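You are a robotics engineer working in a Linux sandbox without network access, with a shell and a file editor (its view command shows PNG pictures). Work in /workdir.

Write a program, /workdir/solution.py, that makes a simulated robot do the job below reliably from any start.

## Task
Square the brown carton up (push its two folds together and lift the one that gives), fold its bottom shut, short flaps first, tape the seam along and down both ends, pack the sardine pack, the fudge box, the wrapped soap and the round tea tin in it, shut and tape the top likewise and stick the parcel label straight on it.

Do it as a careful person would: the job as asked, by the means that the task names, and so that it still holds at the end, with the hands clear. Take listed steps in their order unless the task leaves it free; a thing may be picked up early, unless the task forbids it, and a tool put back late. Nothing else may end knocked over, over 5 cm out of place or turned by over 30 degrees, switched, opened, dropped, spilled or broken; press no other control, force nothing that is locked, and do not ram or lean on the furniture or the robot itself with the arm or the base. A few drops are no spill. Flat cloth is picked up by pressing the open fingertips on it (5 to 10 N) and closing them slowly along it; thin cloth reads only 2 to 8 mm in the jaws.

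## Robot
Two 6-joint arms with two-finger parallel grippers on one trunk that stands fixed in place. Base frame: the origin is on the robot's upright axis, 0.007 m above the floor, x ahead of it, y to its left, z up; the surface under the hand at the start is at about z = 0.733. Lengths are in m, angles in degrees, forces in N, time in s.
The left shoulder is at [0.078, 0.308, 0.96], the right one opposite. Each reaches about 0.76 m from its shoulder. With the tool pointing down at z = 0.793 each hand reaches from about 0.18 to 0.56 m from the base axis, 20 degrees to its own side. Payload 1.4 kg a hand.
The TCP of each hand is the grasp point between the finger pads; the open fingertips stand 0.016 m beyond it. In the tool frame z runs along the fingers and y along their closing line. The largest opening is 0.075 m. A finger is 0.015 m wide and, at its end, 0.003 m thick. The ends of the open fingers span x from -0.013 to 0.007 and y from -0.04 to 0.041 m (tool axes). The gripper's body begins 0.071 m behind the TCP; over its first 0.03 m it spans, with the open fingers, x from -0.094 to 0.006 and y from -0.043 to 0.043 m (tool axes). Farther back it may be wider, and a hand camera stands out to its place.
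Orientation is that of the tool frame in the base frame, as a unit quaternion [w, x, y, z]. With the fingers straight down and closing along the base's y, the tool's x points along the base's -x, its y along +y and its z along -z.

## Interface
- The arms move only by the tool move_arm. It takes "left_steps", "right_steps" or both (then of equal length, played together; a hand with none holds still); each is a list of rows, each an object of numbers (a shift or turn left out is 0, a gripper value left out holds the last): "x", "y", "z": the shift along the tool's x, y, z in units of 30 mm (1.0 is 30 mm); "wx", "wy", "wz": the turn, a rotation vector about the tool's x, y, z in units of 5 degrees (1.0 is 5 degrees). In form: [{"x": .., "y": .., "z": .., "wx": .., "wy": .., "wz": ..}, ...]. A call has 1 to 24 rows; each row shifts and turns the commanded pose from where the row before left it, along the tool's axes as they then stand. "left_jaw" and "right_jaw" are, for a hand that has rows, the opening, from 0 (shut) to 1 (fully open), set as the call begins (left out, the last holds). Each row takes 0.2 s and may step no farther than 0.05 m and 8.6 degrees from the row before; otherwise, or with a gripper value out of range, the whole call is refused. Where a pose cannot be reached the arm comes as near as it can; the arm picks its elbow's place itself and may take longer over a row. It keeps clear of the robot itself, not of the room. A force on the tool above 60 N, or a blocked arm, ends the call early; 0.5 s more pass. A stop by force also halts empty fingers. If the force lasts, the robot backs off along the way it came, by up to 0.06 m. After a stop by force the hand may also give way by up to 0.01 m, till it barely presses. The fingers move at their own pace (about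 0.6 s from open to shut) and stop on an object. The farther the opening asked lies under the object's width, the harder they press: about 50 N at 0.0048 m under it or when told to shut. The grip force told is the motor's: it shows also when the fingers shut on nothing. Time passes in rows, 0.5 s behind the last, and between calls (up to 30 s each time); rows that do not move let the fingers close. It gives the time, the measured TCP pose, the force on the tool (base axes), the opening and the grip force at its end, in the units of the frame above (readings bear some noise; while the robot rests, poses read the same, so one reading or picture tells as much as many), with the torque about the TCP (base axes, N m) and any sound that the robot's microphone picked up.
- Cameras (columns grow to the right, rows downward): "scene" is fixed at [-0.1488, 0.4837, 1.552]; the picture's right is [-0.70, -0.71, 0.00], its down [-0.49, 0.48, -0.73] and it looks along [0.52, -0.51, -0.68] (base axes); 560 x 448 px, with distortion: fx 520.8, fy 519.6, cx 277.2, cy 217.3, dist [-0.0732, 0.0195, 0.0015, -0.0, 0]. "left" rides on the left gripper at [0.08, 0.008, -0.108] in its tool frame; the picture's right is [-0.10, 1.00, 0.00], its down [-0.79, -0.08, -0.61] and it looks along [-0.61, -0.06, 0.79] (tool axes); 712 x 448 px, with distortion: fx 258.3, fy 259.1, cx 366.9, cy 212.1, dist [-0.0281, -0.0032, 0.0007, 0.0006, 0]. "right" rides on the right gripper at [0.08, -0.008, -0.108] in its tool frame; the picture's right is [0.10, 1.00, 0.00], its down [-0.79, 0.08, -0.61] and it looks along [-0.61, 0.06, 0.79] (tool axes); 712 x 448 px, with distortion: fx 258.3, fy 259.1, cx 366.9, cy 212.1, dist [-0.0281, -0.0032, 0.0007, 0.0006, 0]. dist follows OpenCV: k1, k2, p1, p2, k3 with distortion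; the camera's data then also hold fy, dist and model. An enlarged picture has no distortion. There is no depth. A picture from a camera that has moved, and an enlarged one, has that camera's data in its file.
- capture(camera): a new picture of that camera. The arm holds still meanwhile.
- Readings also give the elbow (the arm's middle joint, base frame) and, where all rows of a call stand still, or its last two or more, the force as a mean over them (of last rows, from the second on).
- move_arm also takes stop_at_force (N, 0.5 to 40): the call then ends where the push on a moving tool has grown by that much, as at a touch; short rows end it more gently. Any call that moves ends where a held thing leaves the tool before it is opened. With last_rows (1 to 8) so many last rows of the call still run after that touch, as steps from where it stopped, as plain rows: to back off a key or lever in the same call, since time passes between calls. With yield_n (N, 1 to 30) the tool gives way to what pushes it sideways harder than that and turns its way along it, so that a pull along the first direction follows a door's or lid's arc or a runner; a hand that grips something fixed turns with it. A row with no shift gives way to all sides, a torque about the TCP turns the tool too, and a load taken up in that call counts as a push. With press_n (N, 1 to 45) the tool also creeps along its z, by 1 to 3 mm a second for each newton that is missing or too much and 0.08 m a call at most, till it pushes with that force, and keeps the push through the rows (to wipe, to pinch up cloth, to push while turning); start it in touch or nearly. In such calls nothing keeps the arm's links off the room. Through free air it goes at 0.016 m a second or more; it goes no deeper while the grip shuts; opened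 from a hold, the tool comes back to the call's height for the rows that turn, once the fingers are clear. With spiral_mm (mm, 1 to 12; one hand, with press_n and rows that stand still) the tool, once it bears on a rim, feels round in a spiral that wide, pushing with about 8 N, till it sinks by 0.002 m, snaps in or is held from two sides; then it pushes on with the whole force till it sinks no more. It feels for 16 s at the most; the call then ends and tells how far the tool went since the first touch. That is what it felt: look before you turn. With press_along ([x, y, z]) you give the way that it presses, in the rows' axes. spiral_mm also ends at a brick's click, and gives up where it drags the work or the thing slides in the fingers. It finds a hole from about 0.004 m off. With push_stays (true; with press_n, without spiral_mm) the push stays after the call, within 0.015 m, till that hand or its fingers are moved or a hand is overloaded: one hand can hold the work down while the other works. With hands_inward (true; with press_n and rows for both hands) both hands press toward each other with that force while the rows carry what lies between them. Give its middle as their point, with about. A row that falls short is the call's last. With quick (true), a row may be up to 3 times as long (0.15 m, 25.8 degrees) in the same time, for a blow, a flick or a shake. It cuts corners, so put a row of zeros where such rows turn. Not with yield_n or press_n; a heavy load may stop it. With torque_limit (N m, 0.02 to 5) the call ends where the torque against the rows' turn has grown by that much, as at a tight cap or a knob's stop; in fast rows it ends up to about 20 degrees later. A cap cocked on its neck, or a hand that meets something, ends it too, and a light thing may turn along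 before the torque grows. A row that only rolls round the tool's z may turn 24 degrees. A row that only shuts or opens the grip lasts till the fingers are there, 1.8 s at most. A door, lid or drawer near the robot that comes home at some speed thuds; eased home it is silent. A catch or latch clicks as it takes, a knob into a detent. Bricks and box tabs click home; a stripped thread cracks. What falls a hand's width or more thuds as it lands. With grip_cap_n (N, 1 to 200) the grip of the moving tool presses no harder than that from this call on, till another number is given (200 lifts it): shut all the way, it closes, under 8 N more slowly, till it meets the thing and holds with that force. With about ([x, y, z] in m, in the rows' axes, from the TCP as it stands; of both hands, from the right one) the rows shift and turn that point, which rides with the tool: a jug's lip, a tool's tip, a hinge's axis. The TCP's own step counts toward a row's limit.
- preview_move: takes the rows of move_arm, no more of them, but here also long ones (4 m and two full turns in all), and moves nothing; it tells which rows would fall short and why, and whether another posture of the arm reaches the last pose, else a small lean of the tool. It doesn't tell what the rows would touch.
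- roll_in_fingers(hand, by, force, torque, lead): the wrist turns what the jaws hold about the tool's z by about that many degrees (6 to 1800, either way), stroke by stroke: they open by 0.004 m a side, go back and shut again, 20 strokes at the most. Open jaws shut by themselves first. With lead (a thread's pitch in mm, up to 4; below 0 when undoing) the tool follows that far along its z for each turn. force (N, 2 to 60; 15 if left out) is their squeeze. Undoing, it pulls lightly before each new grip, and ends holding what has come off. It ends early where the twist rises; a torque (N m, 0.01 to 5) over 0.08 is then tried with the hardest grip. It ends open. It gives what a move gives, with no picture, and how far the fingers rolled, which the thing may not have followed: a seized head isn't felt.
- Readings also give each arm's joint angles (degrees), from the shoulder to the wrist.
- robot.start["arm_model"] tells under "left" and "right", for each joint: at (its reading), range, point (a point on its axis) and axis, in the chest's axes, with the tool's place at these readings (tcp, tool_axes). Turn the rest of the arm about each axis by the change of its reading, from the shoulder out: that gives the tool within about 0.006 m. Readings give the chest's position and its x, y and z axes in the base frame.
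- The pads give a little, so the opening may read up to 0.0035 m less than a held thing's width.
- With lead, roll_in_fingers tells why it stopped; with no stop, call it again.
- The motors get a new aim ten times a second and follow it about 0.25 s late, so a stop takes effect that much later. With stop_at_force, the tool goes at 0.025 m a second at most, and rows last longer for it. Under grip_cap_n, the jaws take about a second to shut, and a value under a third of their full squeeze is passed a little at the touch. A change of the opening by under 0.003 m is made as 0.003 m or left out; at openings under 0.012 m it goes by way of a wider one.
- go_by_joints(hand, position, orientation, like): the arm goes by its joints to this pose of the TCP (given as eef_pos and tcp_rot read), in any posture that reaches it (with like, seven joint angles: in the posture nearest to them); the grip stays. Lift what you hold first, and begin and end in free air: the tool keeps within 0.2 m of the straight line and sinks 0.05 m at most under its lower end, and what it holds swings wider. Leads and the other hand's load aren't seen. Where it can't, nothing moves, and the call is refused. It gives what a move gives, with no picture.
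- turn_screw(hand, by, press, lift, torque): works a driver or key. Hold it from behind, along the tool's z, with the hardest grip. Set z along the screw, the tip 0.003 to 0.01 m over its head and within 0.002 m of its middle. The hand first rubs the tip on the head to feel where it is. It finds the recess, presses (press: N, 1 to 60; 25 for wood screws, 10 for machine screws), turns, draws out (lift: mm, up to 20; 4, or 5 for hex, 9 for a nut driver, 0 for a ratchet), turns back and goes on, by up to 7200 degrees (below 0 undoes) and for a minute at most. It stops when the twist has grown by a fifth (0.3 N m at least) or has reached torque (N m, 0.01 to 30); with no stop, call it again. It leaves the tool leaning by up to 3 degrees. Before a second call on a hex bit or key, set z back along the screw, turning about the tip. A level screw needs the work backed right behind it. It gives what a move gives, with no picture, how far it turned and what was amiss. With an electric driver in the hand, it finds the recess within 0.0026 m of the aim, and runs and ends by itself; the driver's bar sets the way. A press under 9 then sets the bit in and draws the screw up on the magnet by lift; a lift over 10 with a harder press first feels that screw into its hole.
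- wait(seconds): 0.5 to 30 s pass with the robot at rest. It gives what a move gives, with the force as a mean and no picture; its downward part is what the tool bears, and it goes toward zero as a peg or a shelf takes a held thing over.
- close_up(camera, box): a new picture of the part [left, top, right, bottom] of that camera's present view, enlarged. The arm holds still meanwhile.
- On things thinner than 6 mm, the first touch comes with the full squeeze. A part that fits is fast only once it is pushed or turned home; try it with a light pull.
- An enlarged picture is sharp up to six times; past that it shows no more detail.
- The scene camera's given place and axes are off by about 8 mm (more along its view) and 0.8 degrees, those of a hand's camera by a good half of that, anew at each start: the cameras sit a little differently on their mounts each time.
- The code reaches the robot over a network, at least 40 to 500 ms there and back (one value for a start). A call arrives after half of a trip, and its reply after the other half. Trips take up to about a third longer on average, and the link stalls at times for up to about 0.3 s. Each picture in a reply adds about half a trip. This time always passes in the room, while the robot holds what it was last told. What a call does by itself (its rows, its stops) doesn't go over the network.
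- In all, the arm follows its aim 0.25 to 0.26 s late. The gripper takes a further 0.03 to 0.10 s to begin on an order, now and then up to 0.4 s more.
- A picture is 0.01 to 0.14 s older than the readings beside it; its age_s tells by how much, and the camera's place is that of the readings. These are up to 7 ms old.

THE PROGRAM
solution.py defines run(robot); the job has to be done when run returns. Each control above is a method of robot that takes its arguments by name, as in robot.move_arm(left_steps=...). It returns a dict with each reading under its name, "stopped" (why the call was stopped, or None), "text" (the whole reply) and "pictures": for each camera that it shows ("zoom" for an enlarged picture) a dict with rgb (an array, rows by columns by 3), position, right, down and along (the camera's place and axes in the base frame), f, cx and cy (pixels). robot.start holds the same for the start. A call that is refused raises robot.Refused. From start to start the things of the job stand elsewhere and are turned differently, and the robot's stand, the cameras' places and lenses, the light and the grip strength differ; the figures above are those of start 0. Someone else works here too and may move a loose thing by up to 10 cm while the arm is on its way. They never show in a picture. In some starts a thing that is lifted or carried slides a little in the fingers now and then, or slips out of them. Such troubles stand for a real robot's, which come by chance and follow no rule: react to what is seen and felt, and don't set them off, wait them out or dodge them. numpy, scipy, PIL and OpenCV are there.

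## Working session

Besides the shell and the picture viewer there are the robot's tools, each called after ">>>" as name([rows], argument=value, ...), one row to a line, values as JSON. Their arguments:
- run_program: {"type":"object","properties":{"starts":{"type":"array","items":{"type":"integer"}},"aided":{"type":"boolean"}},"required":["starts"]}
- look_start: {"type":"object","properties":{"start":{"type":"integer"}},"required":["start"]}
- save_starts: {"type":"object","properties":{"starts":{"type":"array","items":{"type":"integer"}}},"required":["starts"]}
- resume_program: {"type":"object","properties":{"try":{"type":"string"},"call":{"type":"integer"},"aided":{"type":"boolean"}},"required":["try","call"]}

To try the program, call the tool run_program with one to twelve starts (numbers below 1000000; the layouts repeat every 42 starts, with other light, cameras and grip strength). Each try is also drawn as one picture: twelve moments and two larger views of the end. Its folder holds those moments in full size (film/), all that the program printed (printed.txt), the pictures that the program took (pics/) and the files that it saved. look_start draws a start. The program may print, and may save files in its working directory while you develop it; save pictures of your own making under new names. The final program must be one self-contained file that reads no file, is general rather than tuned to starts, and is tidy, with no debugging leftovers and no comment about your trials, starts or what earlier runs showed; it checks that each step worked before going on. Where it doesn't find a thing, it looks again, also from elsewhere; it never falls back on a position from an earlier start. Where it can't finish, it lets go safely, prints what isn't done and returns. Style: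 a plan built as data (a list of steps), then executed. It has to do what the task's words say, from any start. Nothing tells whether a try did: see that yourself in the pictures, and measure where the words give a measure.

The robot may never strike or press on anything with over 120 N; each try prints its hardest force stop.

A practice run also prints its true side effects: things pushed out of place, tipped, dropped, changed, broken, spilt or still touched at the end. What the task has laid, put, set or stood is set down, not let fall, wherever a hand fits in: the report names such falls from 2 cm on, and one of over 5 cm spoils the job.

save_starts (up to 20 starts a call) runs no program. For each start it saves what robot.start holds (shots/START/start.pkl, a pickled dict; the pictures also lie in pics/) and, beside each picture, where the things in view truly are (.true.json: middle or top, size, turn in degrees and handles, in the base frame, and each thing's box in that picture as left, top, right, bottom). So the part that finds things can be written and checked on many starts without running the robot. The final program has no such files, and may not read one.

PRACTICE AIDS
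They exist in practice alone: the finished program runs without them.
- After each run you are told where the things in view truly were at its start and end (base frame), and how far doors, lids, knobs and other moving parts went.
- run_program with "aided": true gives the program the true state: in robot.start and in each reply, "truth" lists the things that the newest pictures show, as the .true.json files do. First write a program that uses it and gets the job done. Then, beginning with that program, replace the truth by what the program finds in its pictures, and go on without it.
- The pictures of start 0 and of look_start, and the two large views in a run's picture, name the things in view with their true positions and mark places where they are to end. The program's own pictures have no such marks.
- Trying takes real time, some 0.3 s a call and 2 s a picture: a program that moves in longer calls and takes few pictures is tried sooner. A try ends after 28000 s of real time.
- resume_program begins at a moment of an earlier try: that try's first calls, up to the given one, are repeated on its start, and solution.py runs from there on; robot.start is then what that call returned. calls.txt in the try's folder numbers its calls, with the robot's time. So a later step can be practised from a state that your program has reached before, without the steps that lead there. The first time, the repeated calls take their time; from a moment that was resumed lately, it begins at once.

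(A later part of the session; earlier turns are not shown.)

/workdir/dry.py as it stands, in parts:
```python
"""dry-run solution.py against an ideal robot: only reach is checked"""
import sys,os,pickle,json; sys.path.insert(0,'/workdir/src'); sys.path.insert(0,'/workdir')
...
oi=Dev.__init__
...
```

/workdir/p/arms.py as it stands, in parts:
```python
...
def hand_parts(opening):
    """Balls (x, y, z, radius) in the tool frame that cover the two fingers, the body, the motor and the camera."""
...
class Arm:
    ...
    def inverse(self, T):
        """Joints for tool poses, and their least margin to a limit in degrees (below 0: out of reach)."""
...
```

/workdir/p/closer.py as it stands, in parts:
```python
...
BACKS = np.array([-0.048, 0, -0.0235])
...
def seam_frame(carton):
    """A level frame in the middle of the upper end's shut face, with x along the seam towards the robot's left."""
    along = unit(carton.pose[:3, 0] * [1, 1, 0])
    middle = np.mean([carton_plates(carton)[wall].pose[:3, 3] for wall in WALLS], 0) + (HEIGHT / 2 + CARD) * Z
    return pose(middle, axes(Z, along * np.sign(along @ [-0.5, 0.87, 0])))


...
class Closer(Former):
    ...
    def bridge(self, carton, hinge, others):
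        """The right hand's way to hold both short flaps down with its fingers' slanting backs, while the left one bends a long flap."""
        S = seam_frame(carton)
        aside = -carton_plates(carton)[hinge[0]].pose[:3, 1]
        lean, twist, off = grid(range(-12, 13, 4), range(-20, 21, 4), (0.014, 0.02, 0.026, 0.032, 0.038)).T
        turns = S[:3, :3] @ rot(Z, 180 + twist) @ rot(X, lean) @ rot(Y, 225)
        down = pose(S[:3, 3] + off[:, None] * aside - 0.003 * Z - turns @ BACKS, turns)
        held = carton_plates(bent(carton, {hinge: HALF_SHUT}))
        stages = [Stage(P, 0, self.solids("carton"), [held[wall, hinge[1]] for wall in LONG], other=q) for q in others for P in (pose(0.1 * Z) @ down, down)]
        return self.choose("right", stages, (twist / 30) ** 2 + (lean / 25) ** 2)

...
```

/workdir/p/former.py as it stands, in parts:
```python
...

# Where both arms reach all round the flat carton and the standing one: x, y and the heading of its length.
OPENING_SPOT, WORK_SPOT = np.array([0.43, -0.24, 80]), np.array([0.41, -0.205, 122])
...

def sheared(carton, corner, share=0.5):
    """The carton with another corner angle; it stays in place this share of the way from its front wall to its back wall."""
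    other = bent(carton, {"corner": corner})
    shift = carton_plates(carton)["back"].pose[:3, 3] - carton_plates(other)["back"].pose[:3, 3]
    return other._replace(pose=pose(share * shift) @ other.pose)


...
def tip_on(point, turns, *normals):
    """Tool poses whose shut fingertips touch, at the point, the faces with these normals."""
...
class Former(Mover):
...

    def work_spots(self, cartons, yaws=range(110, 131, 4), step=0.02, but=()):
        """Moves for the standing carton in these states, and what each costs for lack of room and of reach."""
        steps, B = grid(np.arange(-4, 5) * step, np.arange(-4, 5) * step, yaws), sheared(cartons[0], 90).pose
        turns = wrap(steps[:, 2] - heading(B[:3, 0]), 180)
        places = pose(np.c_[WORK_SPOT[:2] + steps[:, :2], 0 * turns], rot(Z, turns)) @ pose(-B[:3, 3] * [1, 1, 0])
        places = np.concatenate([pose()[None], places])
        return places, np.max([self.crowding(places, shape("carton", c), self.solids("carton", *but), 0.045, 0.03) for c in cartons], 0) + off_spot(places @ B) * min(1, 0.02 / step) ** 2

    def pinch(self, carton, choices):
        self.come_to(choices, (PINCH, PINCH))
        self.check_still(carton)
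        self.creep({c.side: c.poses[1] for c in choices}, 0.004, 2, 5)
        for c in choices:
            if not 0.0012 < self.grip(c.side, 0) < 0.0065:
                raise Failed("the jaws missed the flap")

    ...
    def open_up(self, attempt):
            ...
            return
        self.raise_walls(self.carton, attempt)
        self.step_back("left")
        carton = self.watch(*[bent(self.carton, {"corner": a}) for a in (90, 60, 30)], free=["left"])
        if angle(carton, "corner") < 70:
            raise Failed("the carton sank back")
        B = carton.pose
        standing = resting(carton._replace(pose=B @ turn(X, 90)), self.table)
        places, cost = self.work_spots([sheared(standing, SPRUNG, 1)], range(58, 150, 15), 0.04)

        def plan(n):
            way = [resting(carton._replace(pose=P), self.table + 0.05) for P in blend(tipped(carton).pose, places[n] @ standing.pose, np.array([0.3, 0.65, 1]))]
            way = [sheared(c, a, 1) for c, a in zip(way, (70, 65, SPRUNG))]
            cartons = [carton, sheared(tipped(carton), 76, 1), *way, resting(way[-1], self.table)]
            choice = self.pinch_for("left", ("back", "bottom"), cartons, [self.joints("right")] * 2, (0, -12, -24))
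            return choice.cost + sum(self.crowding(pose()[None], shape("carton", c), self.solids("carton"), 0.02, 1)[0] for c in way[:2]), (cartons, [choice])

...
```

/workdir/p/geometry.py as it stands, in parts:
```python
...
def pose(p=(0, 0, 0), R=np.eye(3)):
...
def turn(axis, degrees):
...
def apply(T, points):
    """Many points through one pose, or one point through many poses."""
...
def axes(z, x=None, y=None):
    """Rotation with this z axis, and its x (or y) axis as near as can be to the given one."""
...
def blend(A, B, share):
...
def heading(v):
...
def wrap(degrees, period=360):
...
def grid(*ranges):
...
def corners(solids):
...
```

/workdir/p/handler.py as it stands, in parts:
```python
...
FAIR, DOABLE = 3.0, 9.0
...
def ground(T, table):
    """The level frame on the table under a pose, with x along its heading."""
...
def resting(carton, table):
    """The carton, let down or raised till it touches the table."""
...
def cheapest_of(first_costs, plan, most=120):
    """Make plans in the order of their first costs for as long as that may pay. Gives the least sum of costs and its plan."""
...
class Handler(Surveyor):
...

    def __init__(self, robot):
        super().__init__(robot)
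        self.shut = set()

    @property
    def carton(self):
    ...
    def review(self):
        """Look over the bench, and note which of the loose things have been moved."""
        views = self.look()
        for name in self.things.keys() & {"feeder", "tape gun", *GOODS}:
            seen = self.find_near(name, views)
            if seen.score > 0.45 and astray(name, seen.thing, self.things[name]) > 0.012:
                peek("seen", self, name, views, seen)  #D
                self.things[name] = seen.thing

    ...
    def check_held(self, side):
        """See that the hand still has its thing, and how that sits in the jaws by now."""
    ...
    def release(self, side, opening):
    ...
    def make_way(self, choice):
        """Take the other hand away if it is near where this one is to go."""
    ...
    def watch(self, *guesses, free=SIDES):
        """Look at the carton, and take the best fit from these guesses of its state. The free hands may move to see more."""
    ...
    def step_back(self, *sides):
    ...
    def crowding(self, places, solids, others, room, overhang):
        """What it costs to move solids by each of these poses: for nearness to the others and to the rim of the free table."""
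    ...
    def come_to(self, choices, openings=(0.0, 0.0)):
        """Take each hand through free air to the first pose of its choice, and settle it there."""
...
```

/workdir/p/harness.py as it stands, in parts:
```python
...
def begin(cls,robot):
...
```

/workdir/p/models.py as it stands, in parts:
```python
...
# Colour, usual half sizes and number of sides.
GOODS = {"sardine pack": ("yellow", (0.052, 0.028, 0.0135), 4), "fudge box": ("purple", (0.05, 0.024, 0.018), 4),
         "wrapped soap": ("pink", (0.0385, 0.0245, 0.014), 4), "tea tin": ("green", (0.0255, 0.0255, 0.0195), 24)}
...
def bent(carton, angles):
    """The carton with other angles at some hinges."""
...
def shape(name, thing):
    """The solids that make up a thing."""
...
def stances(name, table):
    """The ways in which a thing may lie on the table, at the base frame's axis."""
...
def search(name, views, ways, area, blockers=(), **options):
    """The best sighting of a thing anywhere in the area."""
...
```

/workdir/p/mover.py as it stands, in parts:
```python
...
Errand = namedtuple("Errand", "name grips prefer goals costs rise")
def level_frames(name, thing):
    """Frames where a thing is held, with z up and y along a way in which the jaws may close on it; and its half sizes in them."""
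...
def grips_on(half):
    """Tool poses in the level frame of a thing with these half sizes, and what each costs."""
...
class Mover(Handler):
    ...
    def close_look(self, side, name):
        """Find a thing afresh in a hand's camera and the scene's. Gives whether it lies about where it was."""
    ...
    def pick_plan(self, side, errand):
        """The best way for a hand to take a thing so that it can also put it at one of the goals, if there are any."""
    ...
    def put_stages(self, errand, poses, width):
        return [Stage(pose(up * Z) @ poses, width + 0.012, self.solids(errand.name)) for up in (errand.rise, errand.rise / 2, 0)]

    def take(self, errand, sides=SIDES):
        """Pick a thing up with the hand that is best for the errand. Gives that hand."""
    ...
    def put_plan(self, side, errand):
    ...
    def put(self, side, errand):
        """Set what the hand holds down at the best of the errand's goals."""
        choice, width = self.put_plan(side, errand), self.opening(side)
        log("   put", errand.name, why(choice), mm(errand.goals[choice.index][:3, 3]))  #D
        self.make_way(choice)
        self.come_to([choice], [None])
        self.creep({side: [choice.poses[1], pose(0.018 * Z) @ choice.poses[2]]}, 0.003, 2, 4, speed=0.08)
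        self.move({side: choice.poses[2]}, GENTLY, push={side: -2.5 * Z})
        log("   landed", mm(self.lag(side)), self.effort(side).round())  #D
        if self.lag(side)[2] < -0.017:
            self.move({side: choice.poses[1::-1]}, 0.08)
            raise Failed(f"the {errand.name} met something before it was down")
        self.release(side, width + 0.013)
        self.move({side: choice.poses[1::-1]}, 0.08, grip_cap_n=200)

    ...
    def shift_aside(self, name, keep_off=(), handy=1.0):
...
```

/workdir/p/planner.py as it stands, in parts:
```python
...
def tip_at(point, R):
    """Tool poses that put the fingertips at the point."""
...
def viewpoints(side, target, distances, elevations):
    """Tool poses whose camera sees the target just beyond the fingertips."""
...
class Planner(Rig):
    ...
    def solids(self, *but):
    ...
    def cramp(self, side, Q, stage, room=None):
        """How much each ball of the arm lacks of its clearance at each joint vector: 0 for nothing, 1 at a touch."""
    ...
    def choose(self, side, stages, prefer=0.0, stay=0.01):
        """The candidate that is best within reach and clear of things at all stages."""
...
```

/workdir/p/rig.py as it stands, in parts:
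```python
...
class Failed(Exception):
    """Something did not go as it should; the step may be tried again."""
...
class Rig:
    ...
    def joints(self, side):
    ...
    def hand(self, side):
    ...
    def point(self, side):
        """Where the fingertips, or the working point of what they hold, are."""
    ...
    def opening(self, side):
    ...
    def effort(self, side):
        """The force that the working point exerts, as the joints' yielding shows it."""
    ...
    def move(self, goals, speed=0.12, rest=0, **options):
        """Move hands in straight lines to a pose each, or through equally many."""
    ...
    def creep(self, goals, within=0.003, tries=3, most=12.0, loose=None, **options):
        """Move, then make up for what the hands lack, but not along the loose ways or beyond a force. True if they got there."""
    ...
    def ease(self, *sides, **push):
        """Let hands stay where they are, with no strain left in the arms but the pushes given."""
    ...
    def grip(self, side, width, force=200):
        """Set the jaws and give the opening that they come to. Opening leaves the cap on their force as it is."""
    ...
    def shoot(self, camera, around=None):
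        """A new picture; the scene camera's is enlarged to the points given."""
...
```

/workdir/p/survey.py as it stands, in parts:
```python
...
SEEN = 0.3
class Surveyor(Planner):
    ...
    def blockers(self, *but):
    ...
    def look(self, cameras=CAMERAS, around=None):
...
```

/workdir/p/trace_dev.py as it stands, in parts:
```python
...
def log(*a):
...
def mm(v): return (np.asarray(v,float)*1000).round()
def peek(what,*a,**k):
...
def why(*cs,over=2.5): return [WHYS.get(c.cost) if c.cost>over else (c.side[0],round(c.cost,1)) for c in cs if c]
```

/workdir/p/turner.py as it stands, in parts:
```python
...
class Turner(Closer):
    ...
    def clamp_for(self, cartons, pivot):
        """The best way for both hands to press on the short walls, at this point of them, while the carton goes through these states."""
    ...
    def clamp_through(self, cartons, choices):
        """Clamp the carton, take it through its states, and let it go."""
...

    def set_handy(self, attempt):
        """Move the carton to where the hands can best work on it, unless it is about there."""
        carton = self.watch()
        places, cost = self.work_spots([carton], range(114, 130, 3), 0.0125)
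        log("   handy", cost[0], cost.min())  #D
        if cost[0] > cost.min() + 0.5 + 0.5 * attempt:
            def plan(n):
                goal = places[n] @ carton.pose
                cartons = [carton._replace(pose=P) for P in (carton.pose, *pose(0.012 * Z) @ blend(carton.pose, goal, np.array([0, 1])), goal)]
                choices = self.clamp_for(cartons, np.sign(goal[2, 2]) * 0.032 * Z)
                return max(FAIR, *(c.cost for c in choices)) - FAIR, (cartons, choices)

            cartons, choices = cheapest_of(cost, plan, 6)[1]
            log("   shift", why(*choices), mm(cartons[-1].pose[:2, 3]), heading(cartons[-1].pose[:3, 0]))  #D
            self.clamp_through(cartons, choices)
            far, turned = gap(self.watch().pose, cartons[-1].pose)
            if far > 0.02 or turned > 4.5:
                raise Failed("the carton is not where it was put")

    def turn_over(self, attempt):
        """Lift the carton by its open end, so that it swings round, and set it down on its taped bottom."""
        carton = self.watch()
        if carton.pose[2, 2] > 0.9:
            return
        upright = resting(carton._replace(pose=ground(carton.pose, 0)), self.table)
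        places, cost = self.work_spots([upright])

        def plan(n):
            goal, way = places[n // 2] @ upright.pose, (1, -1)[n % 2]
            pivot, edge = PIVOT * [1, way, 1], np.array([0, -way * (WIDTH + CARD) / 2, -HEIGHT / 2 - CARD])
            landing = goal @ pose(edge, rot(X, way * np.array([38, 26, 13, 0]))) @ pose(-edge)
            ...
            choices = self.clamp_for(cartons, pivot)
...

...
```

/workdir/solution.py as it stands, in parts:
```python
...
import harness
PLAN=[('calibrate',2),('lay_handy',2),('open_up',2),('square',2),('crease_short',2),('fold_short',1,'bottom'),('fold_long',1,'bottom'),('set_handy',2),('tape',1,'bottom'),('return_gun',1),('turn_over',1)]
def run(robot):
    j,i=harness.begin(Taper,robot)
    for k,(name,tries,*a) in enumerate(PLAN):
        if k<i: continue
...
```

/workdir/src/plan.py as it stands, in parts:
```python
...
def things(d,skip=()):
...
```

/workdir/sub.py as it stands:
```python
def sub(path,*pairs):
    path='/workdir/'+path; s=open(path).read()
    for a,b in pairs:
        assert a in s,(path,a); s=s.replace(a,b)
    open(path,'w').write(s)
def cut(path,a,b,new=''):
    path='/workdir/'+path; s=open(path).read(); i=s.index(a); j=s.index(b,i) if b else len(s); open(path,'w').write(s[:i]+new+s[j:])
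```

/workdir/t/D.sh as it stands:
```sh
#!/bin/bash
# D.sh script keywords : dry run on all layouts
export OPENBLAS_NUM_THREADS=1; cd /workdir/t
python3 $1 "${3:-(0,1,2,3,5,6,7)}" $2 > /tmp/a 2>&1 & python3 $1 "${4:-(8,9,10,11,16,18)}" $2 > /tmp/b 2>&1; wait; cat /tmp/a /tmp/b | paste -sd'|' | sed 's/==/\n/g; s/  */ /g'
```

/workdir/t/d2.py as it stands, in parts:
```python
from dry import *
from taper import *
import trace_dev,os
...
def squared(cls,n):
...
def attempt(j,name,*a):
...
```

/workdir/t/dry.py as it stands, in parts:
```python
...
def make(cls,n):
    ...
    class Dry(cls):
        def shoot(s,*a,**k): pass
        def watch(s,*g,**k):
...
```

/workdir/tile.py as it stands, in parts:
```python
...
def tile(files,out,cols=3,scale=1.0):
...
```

```bash
cd /workdir && cat > p/packer.py <<'E'
from taper import *

# ---------------------------------------------------------------- packing

# How high the floor inside the carton lies, and where in each quarter of it a good goes.
FLOOR, QUARTER = 0.0075, (0.05, 0.037)


class Packer(Taper):
    """Lays the goods side by side in the carton."""

    def __init__(self, robot):
        super().__init__(robot)
        self.packed = {}

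    def watch_packed(self, free=SIDES):
        """Look at the carton. What is packed has gone with it."""
        carton = self.watch(free=free)
        self.things.update({name: thing._replace(pose=carton.pose @ thing.pose) for name, thing in self.packed.items()})
        return carton

    def look_inside(self, name):
        """Look down into the carton, and note the good as packed if it shows there."""
        floor = ground(self.carton.pose, self.table + FLOOR)
        poses = viewpoints("right", floor[:3, 3], (0.36, 0.4), (80, 88))
        self.go("right", self.choose("right", [Stage(poses, OPEN, self.solids(), other=self.joints("left"))], stay=0.3).poses[0], OPEN)
        views, area = self.look(["right"]), np.repeat(floor[:2, 3], 2) + [-0.12, 0.12, -0.12, 0.12]
        ways = [way._replace(form=self.things[name].form) for way in stances(name, self.table + FLOOR)]
        seen = search(name, views, ways, area, self.blockers(name), lift=0.003, form=[0.02])
        peek("seen", self, name, views, seen)  #D
        inside = seen.thing._replace(pose=inv(self.carton.pose) @ seen.thing.pose)
        if seen.score > SEEN and (np.abs(inside.pose[:2, 3]) < [LENGTH / 2, WIDTH / 2]).all():
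            log("   packed", name, mm(inside.pose[:3, 3]), wrap(heading(inside.pose[:3, 0]), 180))  #D
            self.things[name], self.packed[name] = seen.thing, inside

    def packing(self, name, half):
        """The errand of laying a good with these half sizes in a free quarter of the carton."""
        along, across, end, row, yaw, lean = grid((0.038, 0.047, 0.056), (0.034, 0.039), (-1, 1), (-1, 1), (0, 180), (0, 4)).T
        goals = ground(self.carton.pose, self.table + FLOOR + half[2]) @ pose(np.c_[end * along, row * across, 0 * row], rot(X, row * lean) @ rot(Z, yaw))
        costs = self.crowding(goals, [Solid(pose(), half)], self.solids(name), 0.014, 1) + (((np.c_[along, across] - QUARTER) / [0.02, 0.008]) ** 2).sum(1) + lean / 20
        return Errand(name, *grips_on(half), goals[costs < costs.min() + 3], costs[costs < costs.min() + 3] - costs.min(), HEIGHT + FLAP + 0.025)

    def pack(self, attempt, name):
        """Lay a good in the carton. One that is out of the right hand's reach is first brought nearer."""
        self.watch_packed()
        if attempt and not self.load["right"].name:
            self.look_inside(name)
        if name in self.packed:
            return
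        if not self.load["right"].name:
            self.review()
            errand = self.packing(name, level_frames(name, self.things[name])[1])
            cost = self.pick_plan("right", errand)[0]
            log("   pack", name, cost)  #D
            if cost > 2 * FAIR:
                self.shift_aside(name, handy=5)
                self.step_back()
            self.take(errand, ["right"])
        half = level_frames(name, self.load["right"].thing._replace(pose=self.load["right"].grip @ self.load["right"].thing.pose))[1]
        for _ in range(3):
            carton, choice = self.carton, self.put_plan("right", self.packing(name, half))
            self.make_way(choice)
            self.come_to([choice], [None])
            self.check_held("right")
            if gap(self.watch_packed(free=()).pose, carton.pose)[0] < 0.01:
                break
        self.put("right", self.packing(name, half))
        self.look_inside(name)
        if name not in self.packed:
            raise Failed(f"the {name} does not show in the carton")
E
cat > p/labeller.py <<'E'
from packer import *

# ---------------------------------------------------------------- the label

# Where the fingertips take the label, in its frame.
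LABEL_HOLD = -0.044 * X


class Labeller(Packer):
    """The left hand lays the label on the carton, and the right one presses it down."""

    def label_way(self, carton, grips=None):
        """The left hand's way: to the label's free end and off the feeder, unless it has it in one of these grips already;
        then over the carton, down so that the far end meets it first, and out from under the label."""
        fetch = grips is None
        if fetch:
            skew, flip = grid(range(-25, 26, 5), (0, 180)).T
            grips = rot(Z, skew) @ axes(X, Y) @ rot(Z, flip)
        which, first, last = grid(range(len(grips)), (5, 12, 20, 30), (23, 29, 36)).T
        grips, top, box = grips[which.astype(int)], seam_frame(carton) @ turn(Z, 180), shape("carton", carton)

        def at(frame, back, up, pitch):
            return frame @ tip_at(LABEL_HOLD - back * X + up * Z, rot(Y, pitch) @ grips)

        feeder, others = self.things["feeder"].pose, self.solids("carton", "feeder")
        stages = [Stage(at(feeder, 0.06, 0.012, first), 0.05, others + box), Stage(at(feeder, 0, 0.002, first), 0.05, others + box),
                  Stage(at(feeder, -0.006, 0.025, first), 0, others + box), Stage(at(feeder, 0.015, 0.11, first), 0, others + box)] * fetch
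        stages += [Stage(at(top, *step), 0, self.solids("carton"), box) for step in ((-0.008, 0.06, 6), (-0.006, 0.028, 6), (0, 0.014, last / 2), (0.003, 0.003, last))]
        stages.append(Stage(at(top, 0.04, 0.022, last), 0.012, self.solids("carton"), box))
        return self.choose("left", stages, (grips[:, 1, 2] / 0.4) ** 2 + (first / 25) ** 2 + ((last - 23) / 15) ** 2)

    def take_label(self, attempt):
        """Pinch the label's free end and peel it off the feeder. The carton is moved first if it is in the way."""
        self.review()
        carton = self.watch()
        log("   label way", why(self.label_way(carton)))  #D
        if self.label_way(carton).cost > FAIR + 1:
            self.shift(carton, *self.work_spots([carton], range(100, 131, 10), 0.03), lambda there: 2 * self.label_way(there).cost)
        for _ in range(4):
            way = self.label_way(self.carton)
            self.make_way(way)
            self.come_to([way], [0.05])
            if self.close_look("left", "feeder"):
                break
        way = self.label_way(self.carton)
        log("   label way", why(way))  #D
        self.come_to([way], [0.05])
        self.creep({"left": blend(*way.poses[:2], np.array([0.6]))}, 0.002, 2, 4, speed=0.06)
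        self.creep({"left": way.poses[1]}, 0.002, 3, 4, speed=0.04)
        self.shoot("scene", corners(shape("feeder", self.things["feeder"])))  #D
        self.grip("left", 0)
        log("   pinched", mm(10 * self.opening("left")))  #D
        self.label_grip = self.things["feeder"].pose[:3, :3].T @ self.hand("left")[:3, :3]
        self.label_grip = rot(Y, -math.degrees(math.asin(abs(self.label_grip[0, 1])))) @ self.label_grip
        self.move({"left": way.poses[2:4]}, 0.03)
        self.shoot("scene", corners(shape("feeder", self.things["feeder"])))  #D
        peek("truth", mm(10 * self.opening("left")), "label")  #D

    def stick_label(self, attempt):
        carton = self.watch(free=["right"])
        way = self.label_way(carton, self.label_grip[None])
        S = seam_frame(carton)
        spots = apply(S, grid(np.linspace(-0.045, 0.045, 6), [0], [0]))
        dab = self.choose("right", [Stage(tip_on(spots[0] + 0.05 * Z, ANY_TURN, Z), 0, self.solids(), other=self.arms["left"].inverse(way.poses[3])[0])]
                          + [Stage(tip_on(spot, ANY_TURN, Z), 0, self.solids("carton"), shape("carton", carton)) for spot in spots], 5 * (1 + ANY_TURN[:, 2, 2]))
        log("   stick", why(way, dab))  #D
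        self.come_to([way], [None])
        for P in way.poses[:4]:
            self.creep({"left": P}, 0.002, 2, 3, speed=GENTLY)
            self.look(("right", "scene"), spots)  #D
            peek("truth", (mm(apply(inv(S), self.point("left"))), mm(S[:3, 3])), "label")  #D
        self.come_to([dab])
        self.creep({"right": dab.poses[1]}, 0.004, 2, loose={"right": Z}, speed=0.035)
        self.move({"right": dab.poses[1]}, rest=3, push={"right": -8 * Z})
        self.release("left", 0.012)
        self.move({"left": way.poses[4]}, GENTLY)
        self.step_back("left")
        self.look(("left", "scene"), spots)  #D
        peek("truth", "out", "label")  #D
        for before, P in zip(dab.poses[1:], dab.poses[2:]):
            self.ease("right")
            self.move({"right": pose(0.015 * Z) @ np.array([before, P])}, 0.05)
            self.move({"right": P}, 0.035)
            self.move({"right": P}, rest=3, push={"right": -8 * Z})
        self.ease("right")
        self.move({"right": pose(0.05 * Z) @ dab.poses[-1]}, 0.05)
        self.step_back()
        self.look(around=spots)  #D
        peek("truth", "end", "label")  #D
E
python3 - <<'E'
from sub import *
cut('p/turner.py','    def set_handy(','    def turn_over(','''    def shift(self, carton, places, costs, further_cost=lambda there: 0):
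        """Move the carton by the best of these poses."""
        def plan(n):
            goal = places[n] @ carton.pose
            cartons = [carton._replace(pose=P) for P in (carton.pose, *pose(0.012 * Z) @ blend(carton.pose, goal, np.array([0, 1])), goal)]
            choices = self.clamp_for(cartons, np.sign(goal[2, 2]) * 0.03 * Z)
            return max(FAIR, *(c.cost for c in choices)) - FAIR + further_cost(cartons[-1]), (cartons, choices)

        cartons, choices = cheapest_of(costs, plan, 25)[1]
        log("   shift", why(*choices), mm(cartons[-1].pose[:2, 3]), heading(cartons[-1].pose[:3, 0]))  #D
        self.clamp_through(cartons, choices)
        far, turned = gap(self.watch().pose, cartons[-1].pose)
        if far > 0.02 or turned > 4.5:
            raise Failed("the carton is not where it was put")

    def set_handy(self, attempt, yaw):
        """Move the carton to where the hands can best work on it, with its length at this heading, unless it stands about so."""
        carton = self.watch()
        places, cost = self.work_spots([carton], yaw, 0.0125)
        log("   handy", cost[0], cost.min())  #D
        if cost[0] > cost.min() + 0.6 + 0.5 * attempt:
            self.shift(carton, places, cost)

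''')
sub('p/turner.py',("-HEIGHT / 2 - CARD])","-(HEIGHT + CARD) / 2])"))
sub('p/labeller.py',("self.work_spots([carton], range(100, 131, 10), 0.03)","self.work_spots([carton], TAPING, 0.03)"))
sub('p/closer.py',("(HEIGHT / 2 + CARD) * Z","(HEIGHT + CARD) / 2 * Z"),("- 0.003 * Z - turns @ BACKS","- 0.001 * Z - turns @ BACKS"))
cut('p/former.py','# Where both arms reach','def sheared','''# Where both arms reach all round the flat carton: x, y and the heading of its length.
OPENING_SPOT = np.array([0.43, -0.24, 80])

# The same for the standing carton, whose best heading depends on the work.
WORK_SPOT, FOLDING, TAPING = np.array([0.41, -0.2]), 116, 123


''')
cut('p/former.py','    def work_spots(','    def pinch(','''    def work_spots(self, cartons, yaw=FOLDING, step=0.02, yaws=None):
        """Moves for the standing carton in these states, and what each costs for lack of room and of reach. The first leaves it in place."""
        B = sheared(cartons[0], 90).pose
        steps = np.r_[[[*(B[:2, 3] - WORK_SPOT), heading(B[:3, 0])]], grid(*[np.arange(-4, 5) * step] * 2, yaws or yaw + np.arange(-3, 4) * 200 * step)]
        places = pose(np.c_[WORK_SPOT + steps[:, :2], np.zeros(len(steps))], rot(Z, wrap(steps[:, 2] - steps[0, 2], 180))) @ pose(-B[:3, 3] * [1, 1, 0])
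        astray = ((steps[:, :2] / 0.045) ** 2).sum(1) + np.minimum((wrap(steps[:, 2] - yaw, 180) / 6) ** 2, 4)
        return places, np.max([self.crowding(places, shape("carton", c), self.solids("carton", *self.packed), 0.045, 0.03) for c in cartons], 0) + astray * min(1, 0.02 / step) ** 2

''')
sub('p/former.py',("astray = ((steps","unhandy = ((steps"),("+ astray * min(1","+ unhandy * min(1"),("range(58, 150, 15), 0.04)","FOLDING, 0.04, range(58, 150, 15))"))
sub('p/packer.py',('''    def __init__(self, robot):
        super().__init__(robot)
        self.packed = {}

''',''),('''            raise Failed(f"the {name} does not show in the carton")
''','''            raise Failed(f"the {name} does not show in the carton")
        self.things = {name: thing for name, thing in self.things.items() if name not in self.packed}
'''),('''        if name in self.packed:
            return
''','''        if name in self.packed:
            return self.forget_packed()
'''))
sub('p/packer.py',('''        self.things = {name: thing for name, thing in self.things.items() if name not in self.packed}
''','''        self.forget_packed()

    def forget_packed(self):
        self.things = {name: thing for name, thing in self.things.items() if name not in self.packed}
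'''))
sub('p/handler.py',("        self.shut = set()\n","        self.shut, self.packed = set(), {}\n"),('''self.things.keys() & {"feeder", "tape gun", *GOODS}:''','''self.things.keys() & {"feeder", "tape gun", *GOODS} - self.packed.keys():'''))
sub('p/mover.py',('''        self.creep({side: [choice.poses[1], pose(0.018 * Z) @ choice.poses[2]]}, 0.003, 2, 4, speed=0.08)
        self.move({side: choice.poses[2]}, GENTLY, push={side: -2.5 * Z})
        log("   landed", mm(self.lag(side)), self.effort(side).round())  #D
        if self.lag(side)[2] < -0.017:
            self.move({side: choice.poses[1::-1]}, 0.08)
            raise Failed(f"the {errand.name} met something before it was down")
''','''        for up in (*np.linspace(errand.rise, 0.016, int(errand.rise / 0.035) + 1)[1:], 0):
            if up:
                self.creep({side: pose(up * Z) @ choice.poses[2]}, 0.003, 2, 4, {side: Z}, speed=0.06)
            else:
                self.move({side: choice.poses[2]}, GENTLY, push={side: -2.5 * Z})
            log("     down", mm(up), mm(self.lag(side)), self.effort(side).round())  #D
            if self.lag(side)[2] < -0.016 or self.opening(side) < 0.012:
                self.move({side: choice.poses[0]}, 0.08)
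                raise Failed(f"the {errand.name} did not get down to its place")
'''))
sub('solution.py',("from taper import *","from labeller import *"),("begin(Taper","begin(Labeller"),("('set_handy',2),","('set_handy',2,TAPING),"),
("('turn_over',1)]","('turn_over',1)]+[('pack',1,n) for n in GOODS]+[('set_handy',2,FOLDING),('fold_short',1,'top'),('fold_long',1,'top'),('set_handy',2,TAPING),('tape',1,'top'),('return_gun',1),('take_label',1),('stick_label',1)]"))
E
grep -n "off_spot\|WORK_SPOT" p/*.py | cut -c1-170
cat > t/d5.py <<'E'
from d2 import *
from labeller import *
class P(Labeller):
    def look_inside(s,name): s.packed[name]=s.things[name]._replace(pose=inv(s.carton.pose)@s.things[name].pose); s.step_back('right')
for n in eval(sys.argv[1]):
    print('==',n); j=squared(P,n); c=j.carton; print(mm(c.pose[:2,3]),round(heading(c.pose[:3,0])))
    j.things['carton']=bent(j.carton,{(w,'bottom'):90 for w in WALLS}); attempt(j,'turn_over')
    for name in GOODS:
        if not attempt(j,'pack',name): j.load={k:Load() for k in SIDES}; j.things.pop(name,0); j.forget_packed()
    c=bent(j.carton,{(w,'top'):90 for w in WALLS}); pl,co=j.work_spots([c],TAPING,.0125); j.things['carton']=c._replace(pose=pl[co.argmin()]@c.pose)
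    if attempt(j,'take_label'): attempt(j,'stick_label')
E
rm -f /tmp/sq*.pkl; time t/D.sh d5.py "turn,pack,put,label,shift,stick" | sed 's/ lack \[[^]]*\]//g; s/ q \[[^]]*\]//g; s/ pack\b//g; s/ box//g; s/wrapped //g; s/tea //g'
```

```text
p/former.py:16:WORK_SPOT, FOLDING, TAPING = np.array([0.41, -0.2]), 116, 123
p/former.py:197:        steps = np.r_[[[*(B[:2, 3] - WORK_SPOT), heading(B[:3, 0])]], grid(*[np.arange(-4, 5) * step] * 2, yaws or yaw + np.arange(-3, 4) * 200 * step)]
p/former.py:198:        places = pose(np.c_[WORK_SPOT + steps[:, :2], np.zeros(len(steps))], rot(Z, wrap(steps[:, 2] - steps[0, 2], 180))) @ pose(-B[:3, 3] * [1, 1, 0])

 0|Traceback (most recent call last):| File "/workdir/t/d5.py", line 6, in <module>| print('
',n); j=squared(P,n); c=j.carton; print(mm(c.pose[:2,3]),round(heading(c.pose[:3,0])))| ~~~~~~~^^^^^| File "/workdir/t/d2.py", line 8, in squared| j.lay_handy(0); j.open_up(0); j.square(0); pickle.dump(j.things,open(f,'wb'))| ~~~~~~~~~~~^^^| File "/workdir/p/former.py", line 121, in lay_handy| places, cost = self.work_spots([standing], but=GOODS)| ~~~~~~~~~~~~~~~^^^^^^^^^^^^^^^^^^^^^^^|TypeError: Former.work_spots() got an unexpected keyword argument 'but'|
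 8|Traceback (most recent call last):| File "/workdir/t/d5.py", line 6, in <module>| print('
',n); j=squared(P,n); c=j.carton; print(mm(c.pose[:2,3]),round(heading(c.pose[:3,0])))| ~~~~~~~^^^^^| File "/workdir/t/d2.py", line 8, in squared| j.lay_handy(0); j.open_up(0); j.square(0); pickle.dump(j.things,open(f,'wb'))| ~~~~~~~~~~~^^^| File "/workdir/p/former.py", line 121, in lay_handy| places, cost = self.work_spots([standing], but=GOODS)| ~~~~~~~~~~~~~~~^^^^^^^^^^^^^^^^^^^^^^^|TypeError: Former.work_spots() got an unexpected keyword argument 'but'
real	0m0.784s
user	0m1.159s
sys	0m0.221s
```

```bash
cd /workdir && python3 - <<'E'
from sub import *
sub('p/former.py',("step=0.02, yaws=None):","step=0.02, yaws=None, but=()):"),('self.solids("carton", *self.packed), 0.045','self.solids("carton", *but), 0.045'))
E
cat > t/D5.sh <<'E'
/workdir/t/D.sh d5.py "$@" | sed 's/ q \[[^]]*\]//g; s/ pack\b//g; s/ box//g; s/wrapped //g; s/tea //g; s/margin/m/g; s/lack//g'
E
chmod +x t/D5.sh; time t/D5.sh "turn,pack,put,label,shift,stick" "(0,3,5)" "(2,9,16)"
```

```text
 0| put fudge ((l 0)) [250 0 750]| put tin ((l 0)) [325 50 754]|[ 390. -200.] 116| turn 0.655 ((l 0) (r 0.1)) [390 -200] 116| sardine 8.3| pick sardine ((left 4.91 m 18  [0 0]))| put sardine ((left 4.6 m 46  [0 0 0])) [250 125 748]| pick sardine ((right 9.5 m 11  [0 0.4]))|FAILED the right hand s reach or room| fudge 6.49| put fudge ((l 0.8)) [250 -25 750]| put fudge ((right 4.69 m 12  [0 1 1])) [380 -257 757]| soap 8.24| put soap ((l 0.6)) [250 -25 746]| put soap ((right 5.03 m 9  [0 0.8 0.9])) [335 -165 754]| tin 9.77| put tin ((l 0.1)) [300 50 754]|FAILED the right hand s reach or room| label way ((left 3.45 m 8  [0 0 0 0 0 0.7 0.6 0.2 0]))| label way ((left 3.39 m 8  [0 0 0 0 0 0.7 0.6 0.2 0]))| stick ((left 2.8 m 8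  [0 0.7 0.6 0.2 0]) (r 0))|Traceback (most recent call last):| File "/workdir/t/d5.py", line 11, in <module>| if attempt(j,'take_label'): attempt(j,'stick_label')| ~~~~~~~^^^^^^^^^^^^^^^^^| File "/workdir/t/d2.py", line 11, in attempt| try: getattr(j,name)(0,*a); return True| ~~~~~~~~~~~~~~~^^^^^^| File "/workdir/p/labeller.py", line 70, in stick_label| self.look(("right", "scene"), spots) #D| ~~~~~~~~~^^^^^^^^^^^^^^^^^^^^^^^^^^^| File "/workdir/p/survey.py", line 20, in look| return [self.view(self.shoot(camera, around)) for camera in cameras]| ~~~~~~~~~^^^^^^^^^^^^^^^^^^^^^^^^^^^^| File "/workdir/p/rig.py", line 208, in view| effect, camera = trim_effect(shot, self.trim), shot.camera| ~~~~~~~~~~~^^^^^^^^^^^^^^^^^| File "/workdir/p/rig.py", line 33, in trim_effect| return offset(trimmed_eye(shot, trim), trimmed_eye(shot, trim + 1e-4 * np.eye(len(trim)))).T / 1e-4| ~~~~~~~~~~~^^^^^^^^^^^^| File "/workdir/p/rig.py", line 24, in trimmed_eye| own = trim[..., TRIM_OF[shot.camera]]| ^^^^^^^^^^^|AttributeError: 'NoneType' object has no attribute 'camera'|
 2| put fudge ((r 0)) [275 0 759]| put soap ((l 0.1)) [450 125 755]|[ 390. -220.] 116| turn 0.917 ((l 0) (r 0.1)) [390 -220] 116| sardine 7.84| pick sardine ((right 2.72 m 13  [0 0]))| put sardine ((r 2.1)) [375 -25 754]| pick sardine ((right 8.7 m 11  [0 0.1]))| put sardine ((right 7.07 m 10  [0 1.1 1.1])) [376 -269 761]| fudge 9.76| put fudge ((r 0)) [275 0 759]|FAILED the right hand s reach or room| soap 27.8| put soap ((l 0)) [325 25 755]| put soap ((right 5.28 m 8  [0 0.8 0.9])) [335 -185 762]| tin 21.1| put tin ((l 0.1)) [325 25 759]|FAILED the right hand s reach or room| label way ((left 4.34 m 14  [0.4 0.8 0.4 0 0 0.9 0.8 0.7 0]))| shift ((l 0) (r 0.3)) [410 -260] 123| label way ((left 3.26 m 14  [0 0.8 0 0 0 0.7 0.7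 0.6 0]))| stick ((l 2) (r 0))|Traceback (most recent call last):| File "/workdir/t/d5.py", line 11, in <module>| if attempt(j,'take_label'): attempt(j,'stick_label')| ~~~~~~~^^^^^^^^^^^^^^^^^| File "/workdir/t/d2.py", line 11, in attempt| try: getattr(j,name)(0,*a); return True| ~~~~~~~~~~~~~~~^^^^^^| File "/workdir/p/labeller.py", line 70, in stick_label| self.look(("right", "scene"), spots) #D| ~~~~~~~~~^^^^^^^^^^^^^^^^^^^^^^^^^^^| File "/workdir/p/survey.py", line 20, in look| return [self.view(self.shoot(camera, around)) for camera in cameras]| ~~~~~~~~~^^^^^^^^^^^^^^^^^^^^^^^^^^^^| File "/workdir/p/rig.py", line 208, in view| effect, camera = trim_effect(shot, self.trim), shot.camera| ~~~~~~~~~~~^^^^^^^^^^^^^^^^^| File "/workdir/p/rig.py", line 33, in trim_effect| return offset(trimmed_eye(shot, trim), trimmed_eye(shot, trim + 1e-4 * np.eye(len(trim)))).T / 1e-4| ~~~~~~~~~~~^^^^^^^^^^^^| File "/workdir/p/rig.py", line 24, in trimmed_eye| own = trim[..., TRIM_OF[shot.camera]]| ^^^^^^^^^^^|AttributeError: 'NoneType' object has no attribute 'camera'
real	0m14.946s
user	0m24.141s
sys	0m0.259s
```

```bash
cd /workdir && sed -i 's/        def shoot(s,\*a,\*\*k): pass/        def shoot(s,*a,**k): pass\n        look=shoot/' t/dry.py && cat > t/map4.py <<'E'
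from dry import *
from labeller import *
j=make(Labeller,9); j.things={'carton':j.carton}; j.aim={k:np.radians([0,20,10,50,0,0]) for k in SIDES}
half=np.array(GOODS['sardine pack'][1])
for x,y in ((.39,-.2),(.43,-.2),(.36,-.15),(.39,-.28)):
  for yaw in (50,70,85,100,116):
    c=resting(Thing(pose([x,y,0],rot(Z,yaw)),np.array([90.]+[0]*4+[90]*4)),j.table); j.things['carton']=c
    e=j.packing('sardine pack',half); pairs=(e.goals@e.grips[:,None]).reshape(-1,4,4)
    loc=np.tile((inv(c.pose)@e.goals)[:,:2,3],(len(e.grips),1)); out=[]
    for a,b in grid((-1,1),(-1,1)):
        m=np.flatnonzero((loc[:,0]*a>0)&(loc[:,1]*b>0)); ch=j.choose('right',j.put_stages(e,pairs[m],2*half[1]),np.add.outer(e.prefer,e.costs).ravel()[m],0)
        g=e.grips[m[ch.index]//len(e.goals)]; w=WHYS[ch.cost]
        out.append('%.1f(m%d l%.1f t%d u%d)'%(ch.cost,w[3],w[5].max(),np.degrees(np.arcsin(g[0,2])),1000*loc[m[ch.index],0]))
    print(x,y,yaw,*out)
E
cd t; OPENBLAS_NUM_THREADS=1 python3 map4.py
```

```text
0.39 -0.2 50 6.1(m28 l1.1 t18 u-47) 6.1(m19 l1.1 t12 u-55) 6.1(m26 l1.1 t18 u46) 6.1(m24 l1.1 t18 u47)
0.39 -0.2 70 7.8(m21 l1.3 t-23 u-56) 6.2(m17 l1.1 t18 u-46) 6.5(m28 l1.1 t24 u55) 6.1(m20 l1.1 t18 u47)
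0.39 -0.2 85 8.1(m12 l1.3 t-23 u-55) 6.5(m11 l1.1 t18 u-46) 9.8(m19 l1.5 t18 u55) 6.3(m15 l1.1 t18 u47)
0.39 -0.2 100 9.7(m7 l1.3 t-23 u-55) 6.8(m8 l1.1 t0 u-55) 12.8(m16 l1.7 t18 u55) 6.6(m9 l1.1 t12 u46)
0.39 -0.2 116 12.3(m17 l1.6 t18 u-55) 6.5(m11 l1.1 t18 u-46) 9.2(m4 l1.3 t-23 u55) 6.8(m7 l1.1 t6 u46)
0.43 -0.2 50 6.1(m26 l1.1 t18 u-47) 6.1(m18 l1.1 t12 u-55) 6.1(m21 l1.1 t18 u46) 6.1(m20 l1.1 t18 u47)
0.43 -0.2 70 7.8(m20 l1.3 t-23 u-56) 6.2(m16 l1.1 t18 u-46) 6.8(m23 l1.1 t24 u55) 6.2(m16 l1.1 t18 u47)
0.43 -0.2 85 8.4(m9 l1.3 t-23 u-55) 6.8(m9 l1.1 t18 u-46) 10.3(m14 l1.5 t18 u55) 6.4(m15 l1.1 t24 u47)
0.43 -0.2 100 12.1(m4 l1.5 t-17 u-55) 7.2(m5 l1.1 t0 u-55) 13.7(m11 l1.7 t18 u55) 7.0(m7 l1.1 t18 u46)
0.43 -0.2 116 12.4(m12 l1.6 t18 u-55) 6.8(m10 l1.1 t24 u-46) 9.8(m7 l1.3 t-23 u55) 7.1(m5 l1.1 t6 u46)
0.36 -0.15 50 6.0(m18 l1.1 t6 u-47) 6.1(m16 l1.1 t6 u-46) 6.1(m28 l1.1 t18 u46) 6.1(m26 l1.1 t18 u47)
0.36 -0.15 70 7.4(m30 l1.2 t24 u-47) 6.1(m21 l1.1 t18 u-46) 6.0(m19 l1.1 t12 u46) 6.1(m23 l1.1 t18 u47)
0.36 -0.15 85 7.8(m18 l1.3 t-23 u-55) 6.3(m15 l1.1 t18 u-46) 7.5(m27 l1.2 t24 u55) 6.1(m19 l1.1 t18 u47)
0.36 -0.15 100 8.4(m9 l1.3 t-23 u-55) 6.6(m9 l1.1 t6 u-46) 10.7(m19 l1.5 t18 u55) 6.3(m14 l1.1 t18 u46)
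0.36 -0.15 116 10.3(m3 l1.3 t-23 u-55) 6.7(m8 l1.1 t12 u-46) 10.4(m3 l1.3 t-23 u55) 6.7(m8 l1.1 t12 u46)
0.39 -0.28 50 7.9(m17 l1.3 t-23 u-56) 6.1(m20 l1.1 t18 u-46) 6.1(m25 l1.1 t18 u46) 6.1(m22 l1.1 t18 u47)
0.39 -0.28 70 8.0(m14 l1.3 t-23 u-56) 6.5(m12 l1.1 t18 u-46) 9.4(m25 l1.4 t24 u55) 6.2(m16 l1.1 t18 u47)
0.39 -0.28 85 9.1(m4 l1.3 t-23 u-55) 6.7(m8 l1.1 t6 u-46) 12.4(m18 l1.6 t18 u55) 6.5(m10 l1.1 t12 u47)
0.39 -0.28 100 12.4(m2 l1.5 t-17 u-55) 6.5(m10 l1.1 t12 u-46) 9.3(m3 l1.3 t-23 u55) 6.8(m8 l1.1 t0 u55)
0.39 -0.28 116 9.6(m21 l1.4 t18 u-55) 6.2(m16 l1.1 t18 u-46) 8.1(m13 l1.3 t-23 u55) 6.5(m11 l1.1 t18 u46)
```

```bash
cd /workdir/t && cat > x.py <<'E'
from dry import *
from labeller import *
j=make(Labeller,9); j.things={'carton':j.carton}; j.aim={k:np.radians([0,20,10,50,0,0]) for k in SIDES}
half=np.array(GOODS['sardine pack'][1])
c=resting(Thing(pose([.39,-.2,0],rot(Z,50)),np.array([90.]+[0]*4+[90]*4)),j.table); j.things['carton']=c
for t,u,l,lean in ((0,0,.034,0),(0,0,.034,4),(24,.047,.034,0),(-24,.047,.034,0),(24,-.047,.034,4),(-24,-.047,.034,4)):
    P=ground(c.pose,j.table+FLOOR+half[2])@pose([u,l,0],rot(X,lean))@tip_at(np.array([0,0,-.008]),rot(Y,180+t))
    q=j.arms['right'].inverse(P)[0]; lack=j.cramp('right',q[None],Stage(P,.068,j.solids()))[0]
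    print(t,u,l,lean,np.degrees(q).round(),{int(k):round(float(lack[k]),2) for k in np.argsort(-lack)[:5]})
print(np.c_[np.arange(36),1000*np.vstack(hand_parts(.068))][[6,7,8,9,10,11,24,25,26,30,33,35]].round())
E
OPENBLAS_NUM_THREADS=1 python3 x.py; grep -h -B1 -A12 '"brown carton inside"' ../shots/9/pics/*scene.true.json | tr -d ' \n' | cut -c1-400
```

```text
0 0 0.034 0 [ 25.  36.  19.  35.   0. -25.] {44: 1.46, 9: 1.31, 10: 1.31, 11: 1.31, 6: 1.08}
0 0 0.034 4 [ 23.  37.  17.  38.   4. -27.] {44: 1.46, 9: 1.09, 10: 1.09, 11: 1.09, 6: 0.88}
24 0.047 0.034 0 [ 31.  68. -34.  79.  -8. -18.] {30: 1.74, 26: 1.66, 27: 1.66, 8: 1.41, 20: 1.41}
-24 0.047 0.034 0 [ 23.  28.  35.   6.  11. -25.] {9: 1.31, 10: 1.31, 11: 1.31, 6: 1.08, 7: 1.08}
24 -0.047 0.034 4 [ 25.  50.   2.  61.  -7. -24.] {43: 2.66, 44: 2.43, 11: 1.2, 10: 1.16, 9: 1.12}
-24 -0.047 0.034 4 [ 11.  17.  51.   5.  18. -36.] {33: 1.17, 9: 1.11, 10: 1.07, 11: 1.03, 12: 0.93}
[[   6.   -4.   43.  -40.    9.]
 [   7.  -30.   43.  -40.    9.]
 [   8.  -55.   43.  -40.    9.]
 [   9.   -7.   46.  -60.   12.]
 [  10.  -40.   46.  -60.   12.]
 [  11.  -72.   46.  -60.   12.]
 [  24.   -8.  -29.  -85.   16.]
 [  25.   -8.   29.  -85.   16.]
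 [  26.  -44.  -29.  -85.   16.]
 [  30.  -44.    0. -120.   32.]
 [  33.   10.    0. -124.    8.]
 [  35.   88.    0. -118.   18.]]
{"time_s":0.0,"things":[{"name":"browncarton","centre":[0.442,-0.023,0.742],"size":[0.24,0.101,0.004],"yaw":-98.0,"tilt":0,"foot_top_z":[0.74,0.744]},{"name":"sardinepack","centre":[0.343,0.222,0.754],"size":[0.104,0.056,0.028],"yaw":-174.0,"tilt":0,"foot_top_z":[0.74,0.768],"box":[166,200,175,216]},{"name":"browncartoninside","top":[0.398,-0.016,0.829],"size":[0.228,0.158],"yaw":-98.0},{"name":"f
```

```bash
cd /workdir && python3 - <<'E'
from sub import *
sub('p/packer.py',("(0.034, 0.039), (-1, 1), (-1, 1), (0, 180), (0, 4))","(0.034, 0.039), (-1, 1), (-1, 1), (0, 180), (8, 14))"),
("row * across, 0 * row]","row * across, half[1] * np.radians(lean)]"),("+ lean / 20","+ lean / 30"))
sub('p/mover.py',("width + 0.012, self.solids(errand.name))","width + 0.009, self.solids(errand.name))"),("self.release(side, width + 0.013)","self.release(side, width + 0.011)"))
E
cd t; OPENBLAS_NUM_THREADS=1 python3 map4.py
```

```text
0.39 -0.2 50 2.5(m19 l0.8 t0 u-56) 3.3(m16 l0.8 t18 u-37) 1.0(m33 l0.4 t18 u46) 1.2(m24 l0.5 t24 u47)
0.39 -0.2 70 2.5(m23 l0.8 t0 u-56) 4.4(m10 l0.8 t12 u-46) 1.0(m33 l0.4 t18 u46) 3.5(m20 l0.8 t30 u56)
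0.39 -0.2 85 2.3(m12 l0.6 t12 u-47) 5.7(m4 l0.9 t6 u-46) 1.0(m31 l0.4 t18 u46) 4.1(m13 l0.8 t24 u47)
0.39 -0.2 100 1.6(m24 l0.6 t18 u-46) 6.7(m2 l1.0 t0 u-55) 1.0(m28 l0.4 t18 u46) 5.6(m6 l0.9 t-17 u46)
0.39 -0.2 116 1.0(m29 l0.4 t18 u-46) 5.5(m7 l1.0 t-17 u-46) 1.7(m23 l0.6 t18 u46) 6.6(m2 l1.0 t6 u46)
0.43 -0.2 50 2.5(m17 l0.8 t0 u-56) 3.3(m14 l0.8 t18 u-37) 1.0(m30 l0.4 t18 u46) 1.2(m19 l0.5 t24 u47)
0.43 -0.2 70 2.5(m21 l0.8 t0 u-56) 4.5(m13 l0.8 t24 u-55) 1.0(m30 l0.4 t18 u46) 3.9(m16 l0.8 t24 u47)
0.43 -0.2 85 2.2(m13 l0.6 t12 u-47) 6.5(m2 l1.0 t12 u-46) 1.0(m29 l0.4 t18 u46) 4.4(m13 l0.8 t30 u55)
0.43 -0.2 100 1.5(m22 l0.6 t18 u-46) 19.5(m0 l1.0 t-23 u-55) 1.0(m25 l0.4 t18 u46) 6.1(m3 l0.9 t-17 u46)
0.43 -0.2 116 1.0(m27 l0.4 t18 u-46) 5.7(m5 l1.0 t-17 u-46) 1.8(m20 l0.6 t18 u46) 19.7(m-1 l1.0 t6 u46)
0.36 -0.15 50 2.5(m17 l0.8 t0 u-56) 3.1(m15 l0.8 t12 u-46) 1.0(m32 l0.4 t18 u46) 1.2(m28 l0.5 t24 u47)
0.36 -0.15 70 2.5(m22 l0.8 t0 u-56) 4.1(m13 l0.8 t12 u-46) 1.0(m34 l0.4 t18 u46) 2.2(m20 l0.7 t24 u47)
0.36 -0.15 85 2.5(m24 l0.8 t0 u-56) 4.5(m9 l0.8 t12 u-46) 1.0(m33 l0.4 t18 u46) 3.8(m14 l0.8 t18 u47)
0.36 -0.15 100 2.0(m17 l0.6 t12 u-46) 6.3(m2 l0.9 t-5 u-55) 1.0(m31 l0.4 t18 u46) 4.3(m11 l0.8 t24 u55)
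0.36 -0.15 116 1.2(m27 l0.5 t18 u-46) 5.9(m4 l0.9 t-17 u-46) 1.2(m27 l0.5 t18 u46) 5.8(m4 l0.9 t-17 u46)
0.39 -0.28 50 2.5(m23 l0.8 t0 u-56) 4.2(m12 l0.8 t12 u-46) 1.0(m34 l0.4 t18 u46) 2.2(m18 l0.7 t24 u47)
0.39 -0.28 70 2.4(m10 l0.6 t12 u-47) 5.4(m5 l0.9 t6 u-46) 1.0(m32 l0.4 t18 u46) 4.0(m14 l0.8 t24 u47)
0.39 -0.28 85 1.7(m24 l0.6 t18 u-47) 6.5(m3 l1.0 t6 u-46) 1.0(m29 l0.4 t18 u46) 5.4(m8 l1.0 t-17 u47)
0.39 -0.28 100 1.0(m29 l0.4 t18 u-46) 5.5(m7 l0.9 t-17 u-46) 1.6(m25 l0.6 t18 u46) 6.1(m2 l0.9 t-11 u46)
0.39 -0.28 116 1.0(m32 l0.4 t18 u-46) 4.0(m14 l0.8 t24 u-46) 2.3(m11 l0.6 t12 u46) 5.5(m4 l0.9 t0 u55)
```

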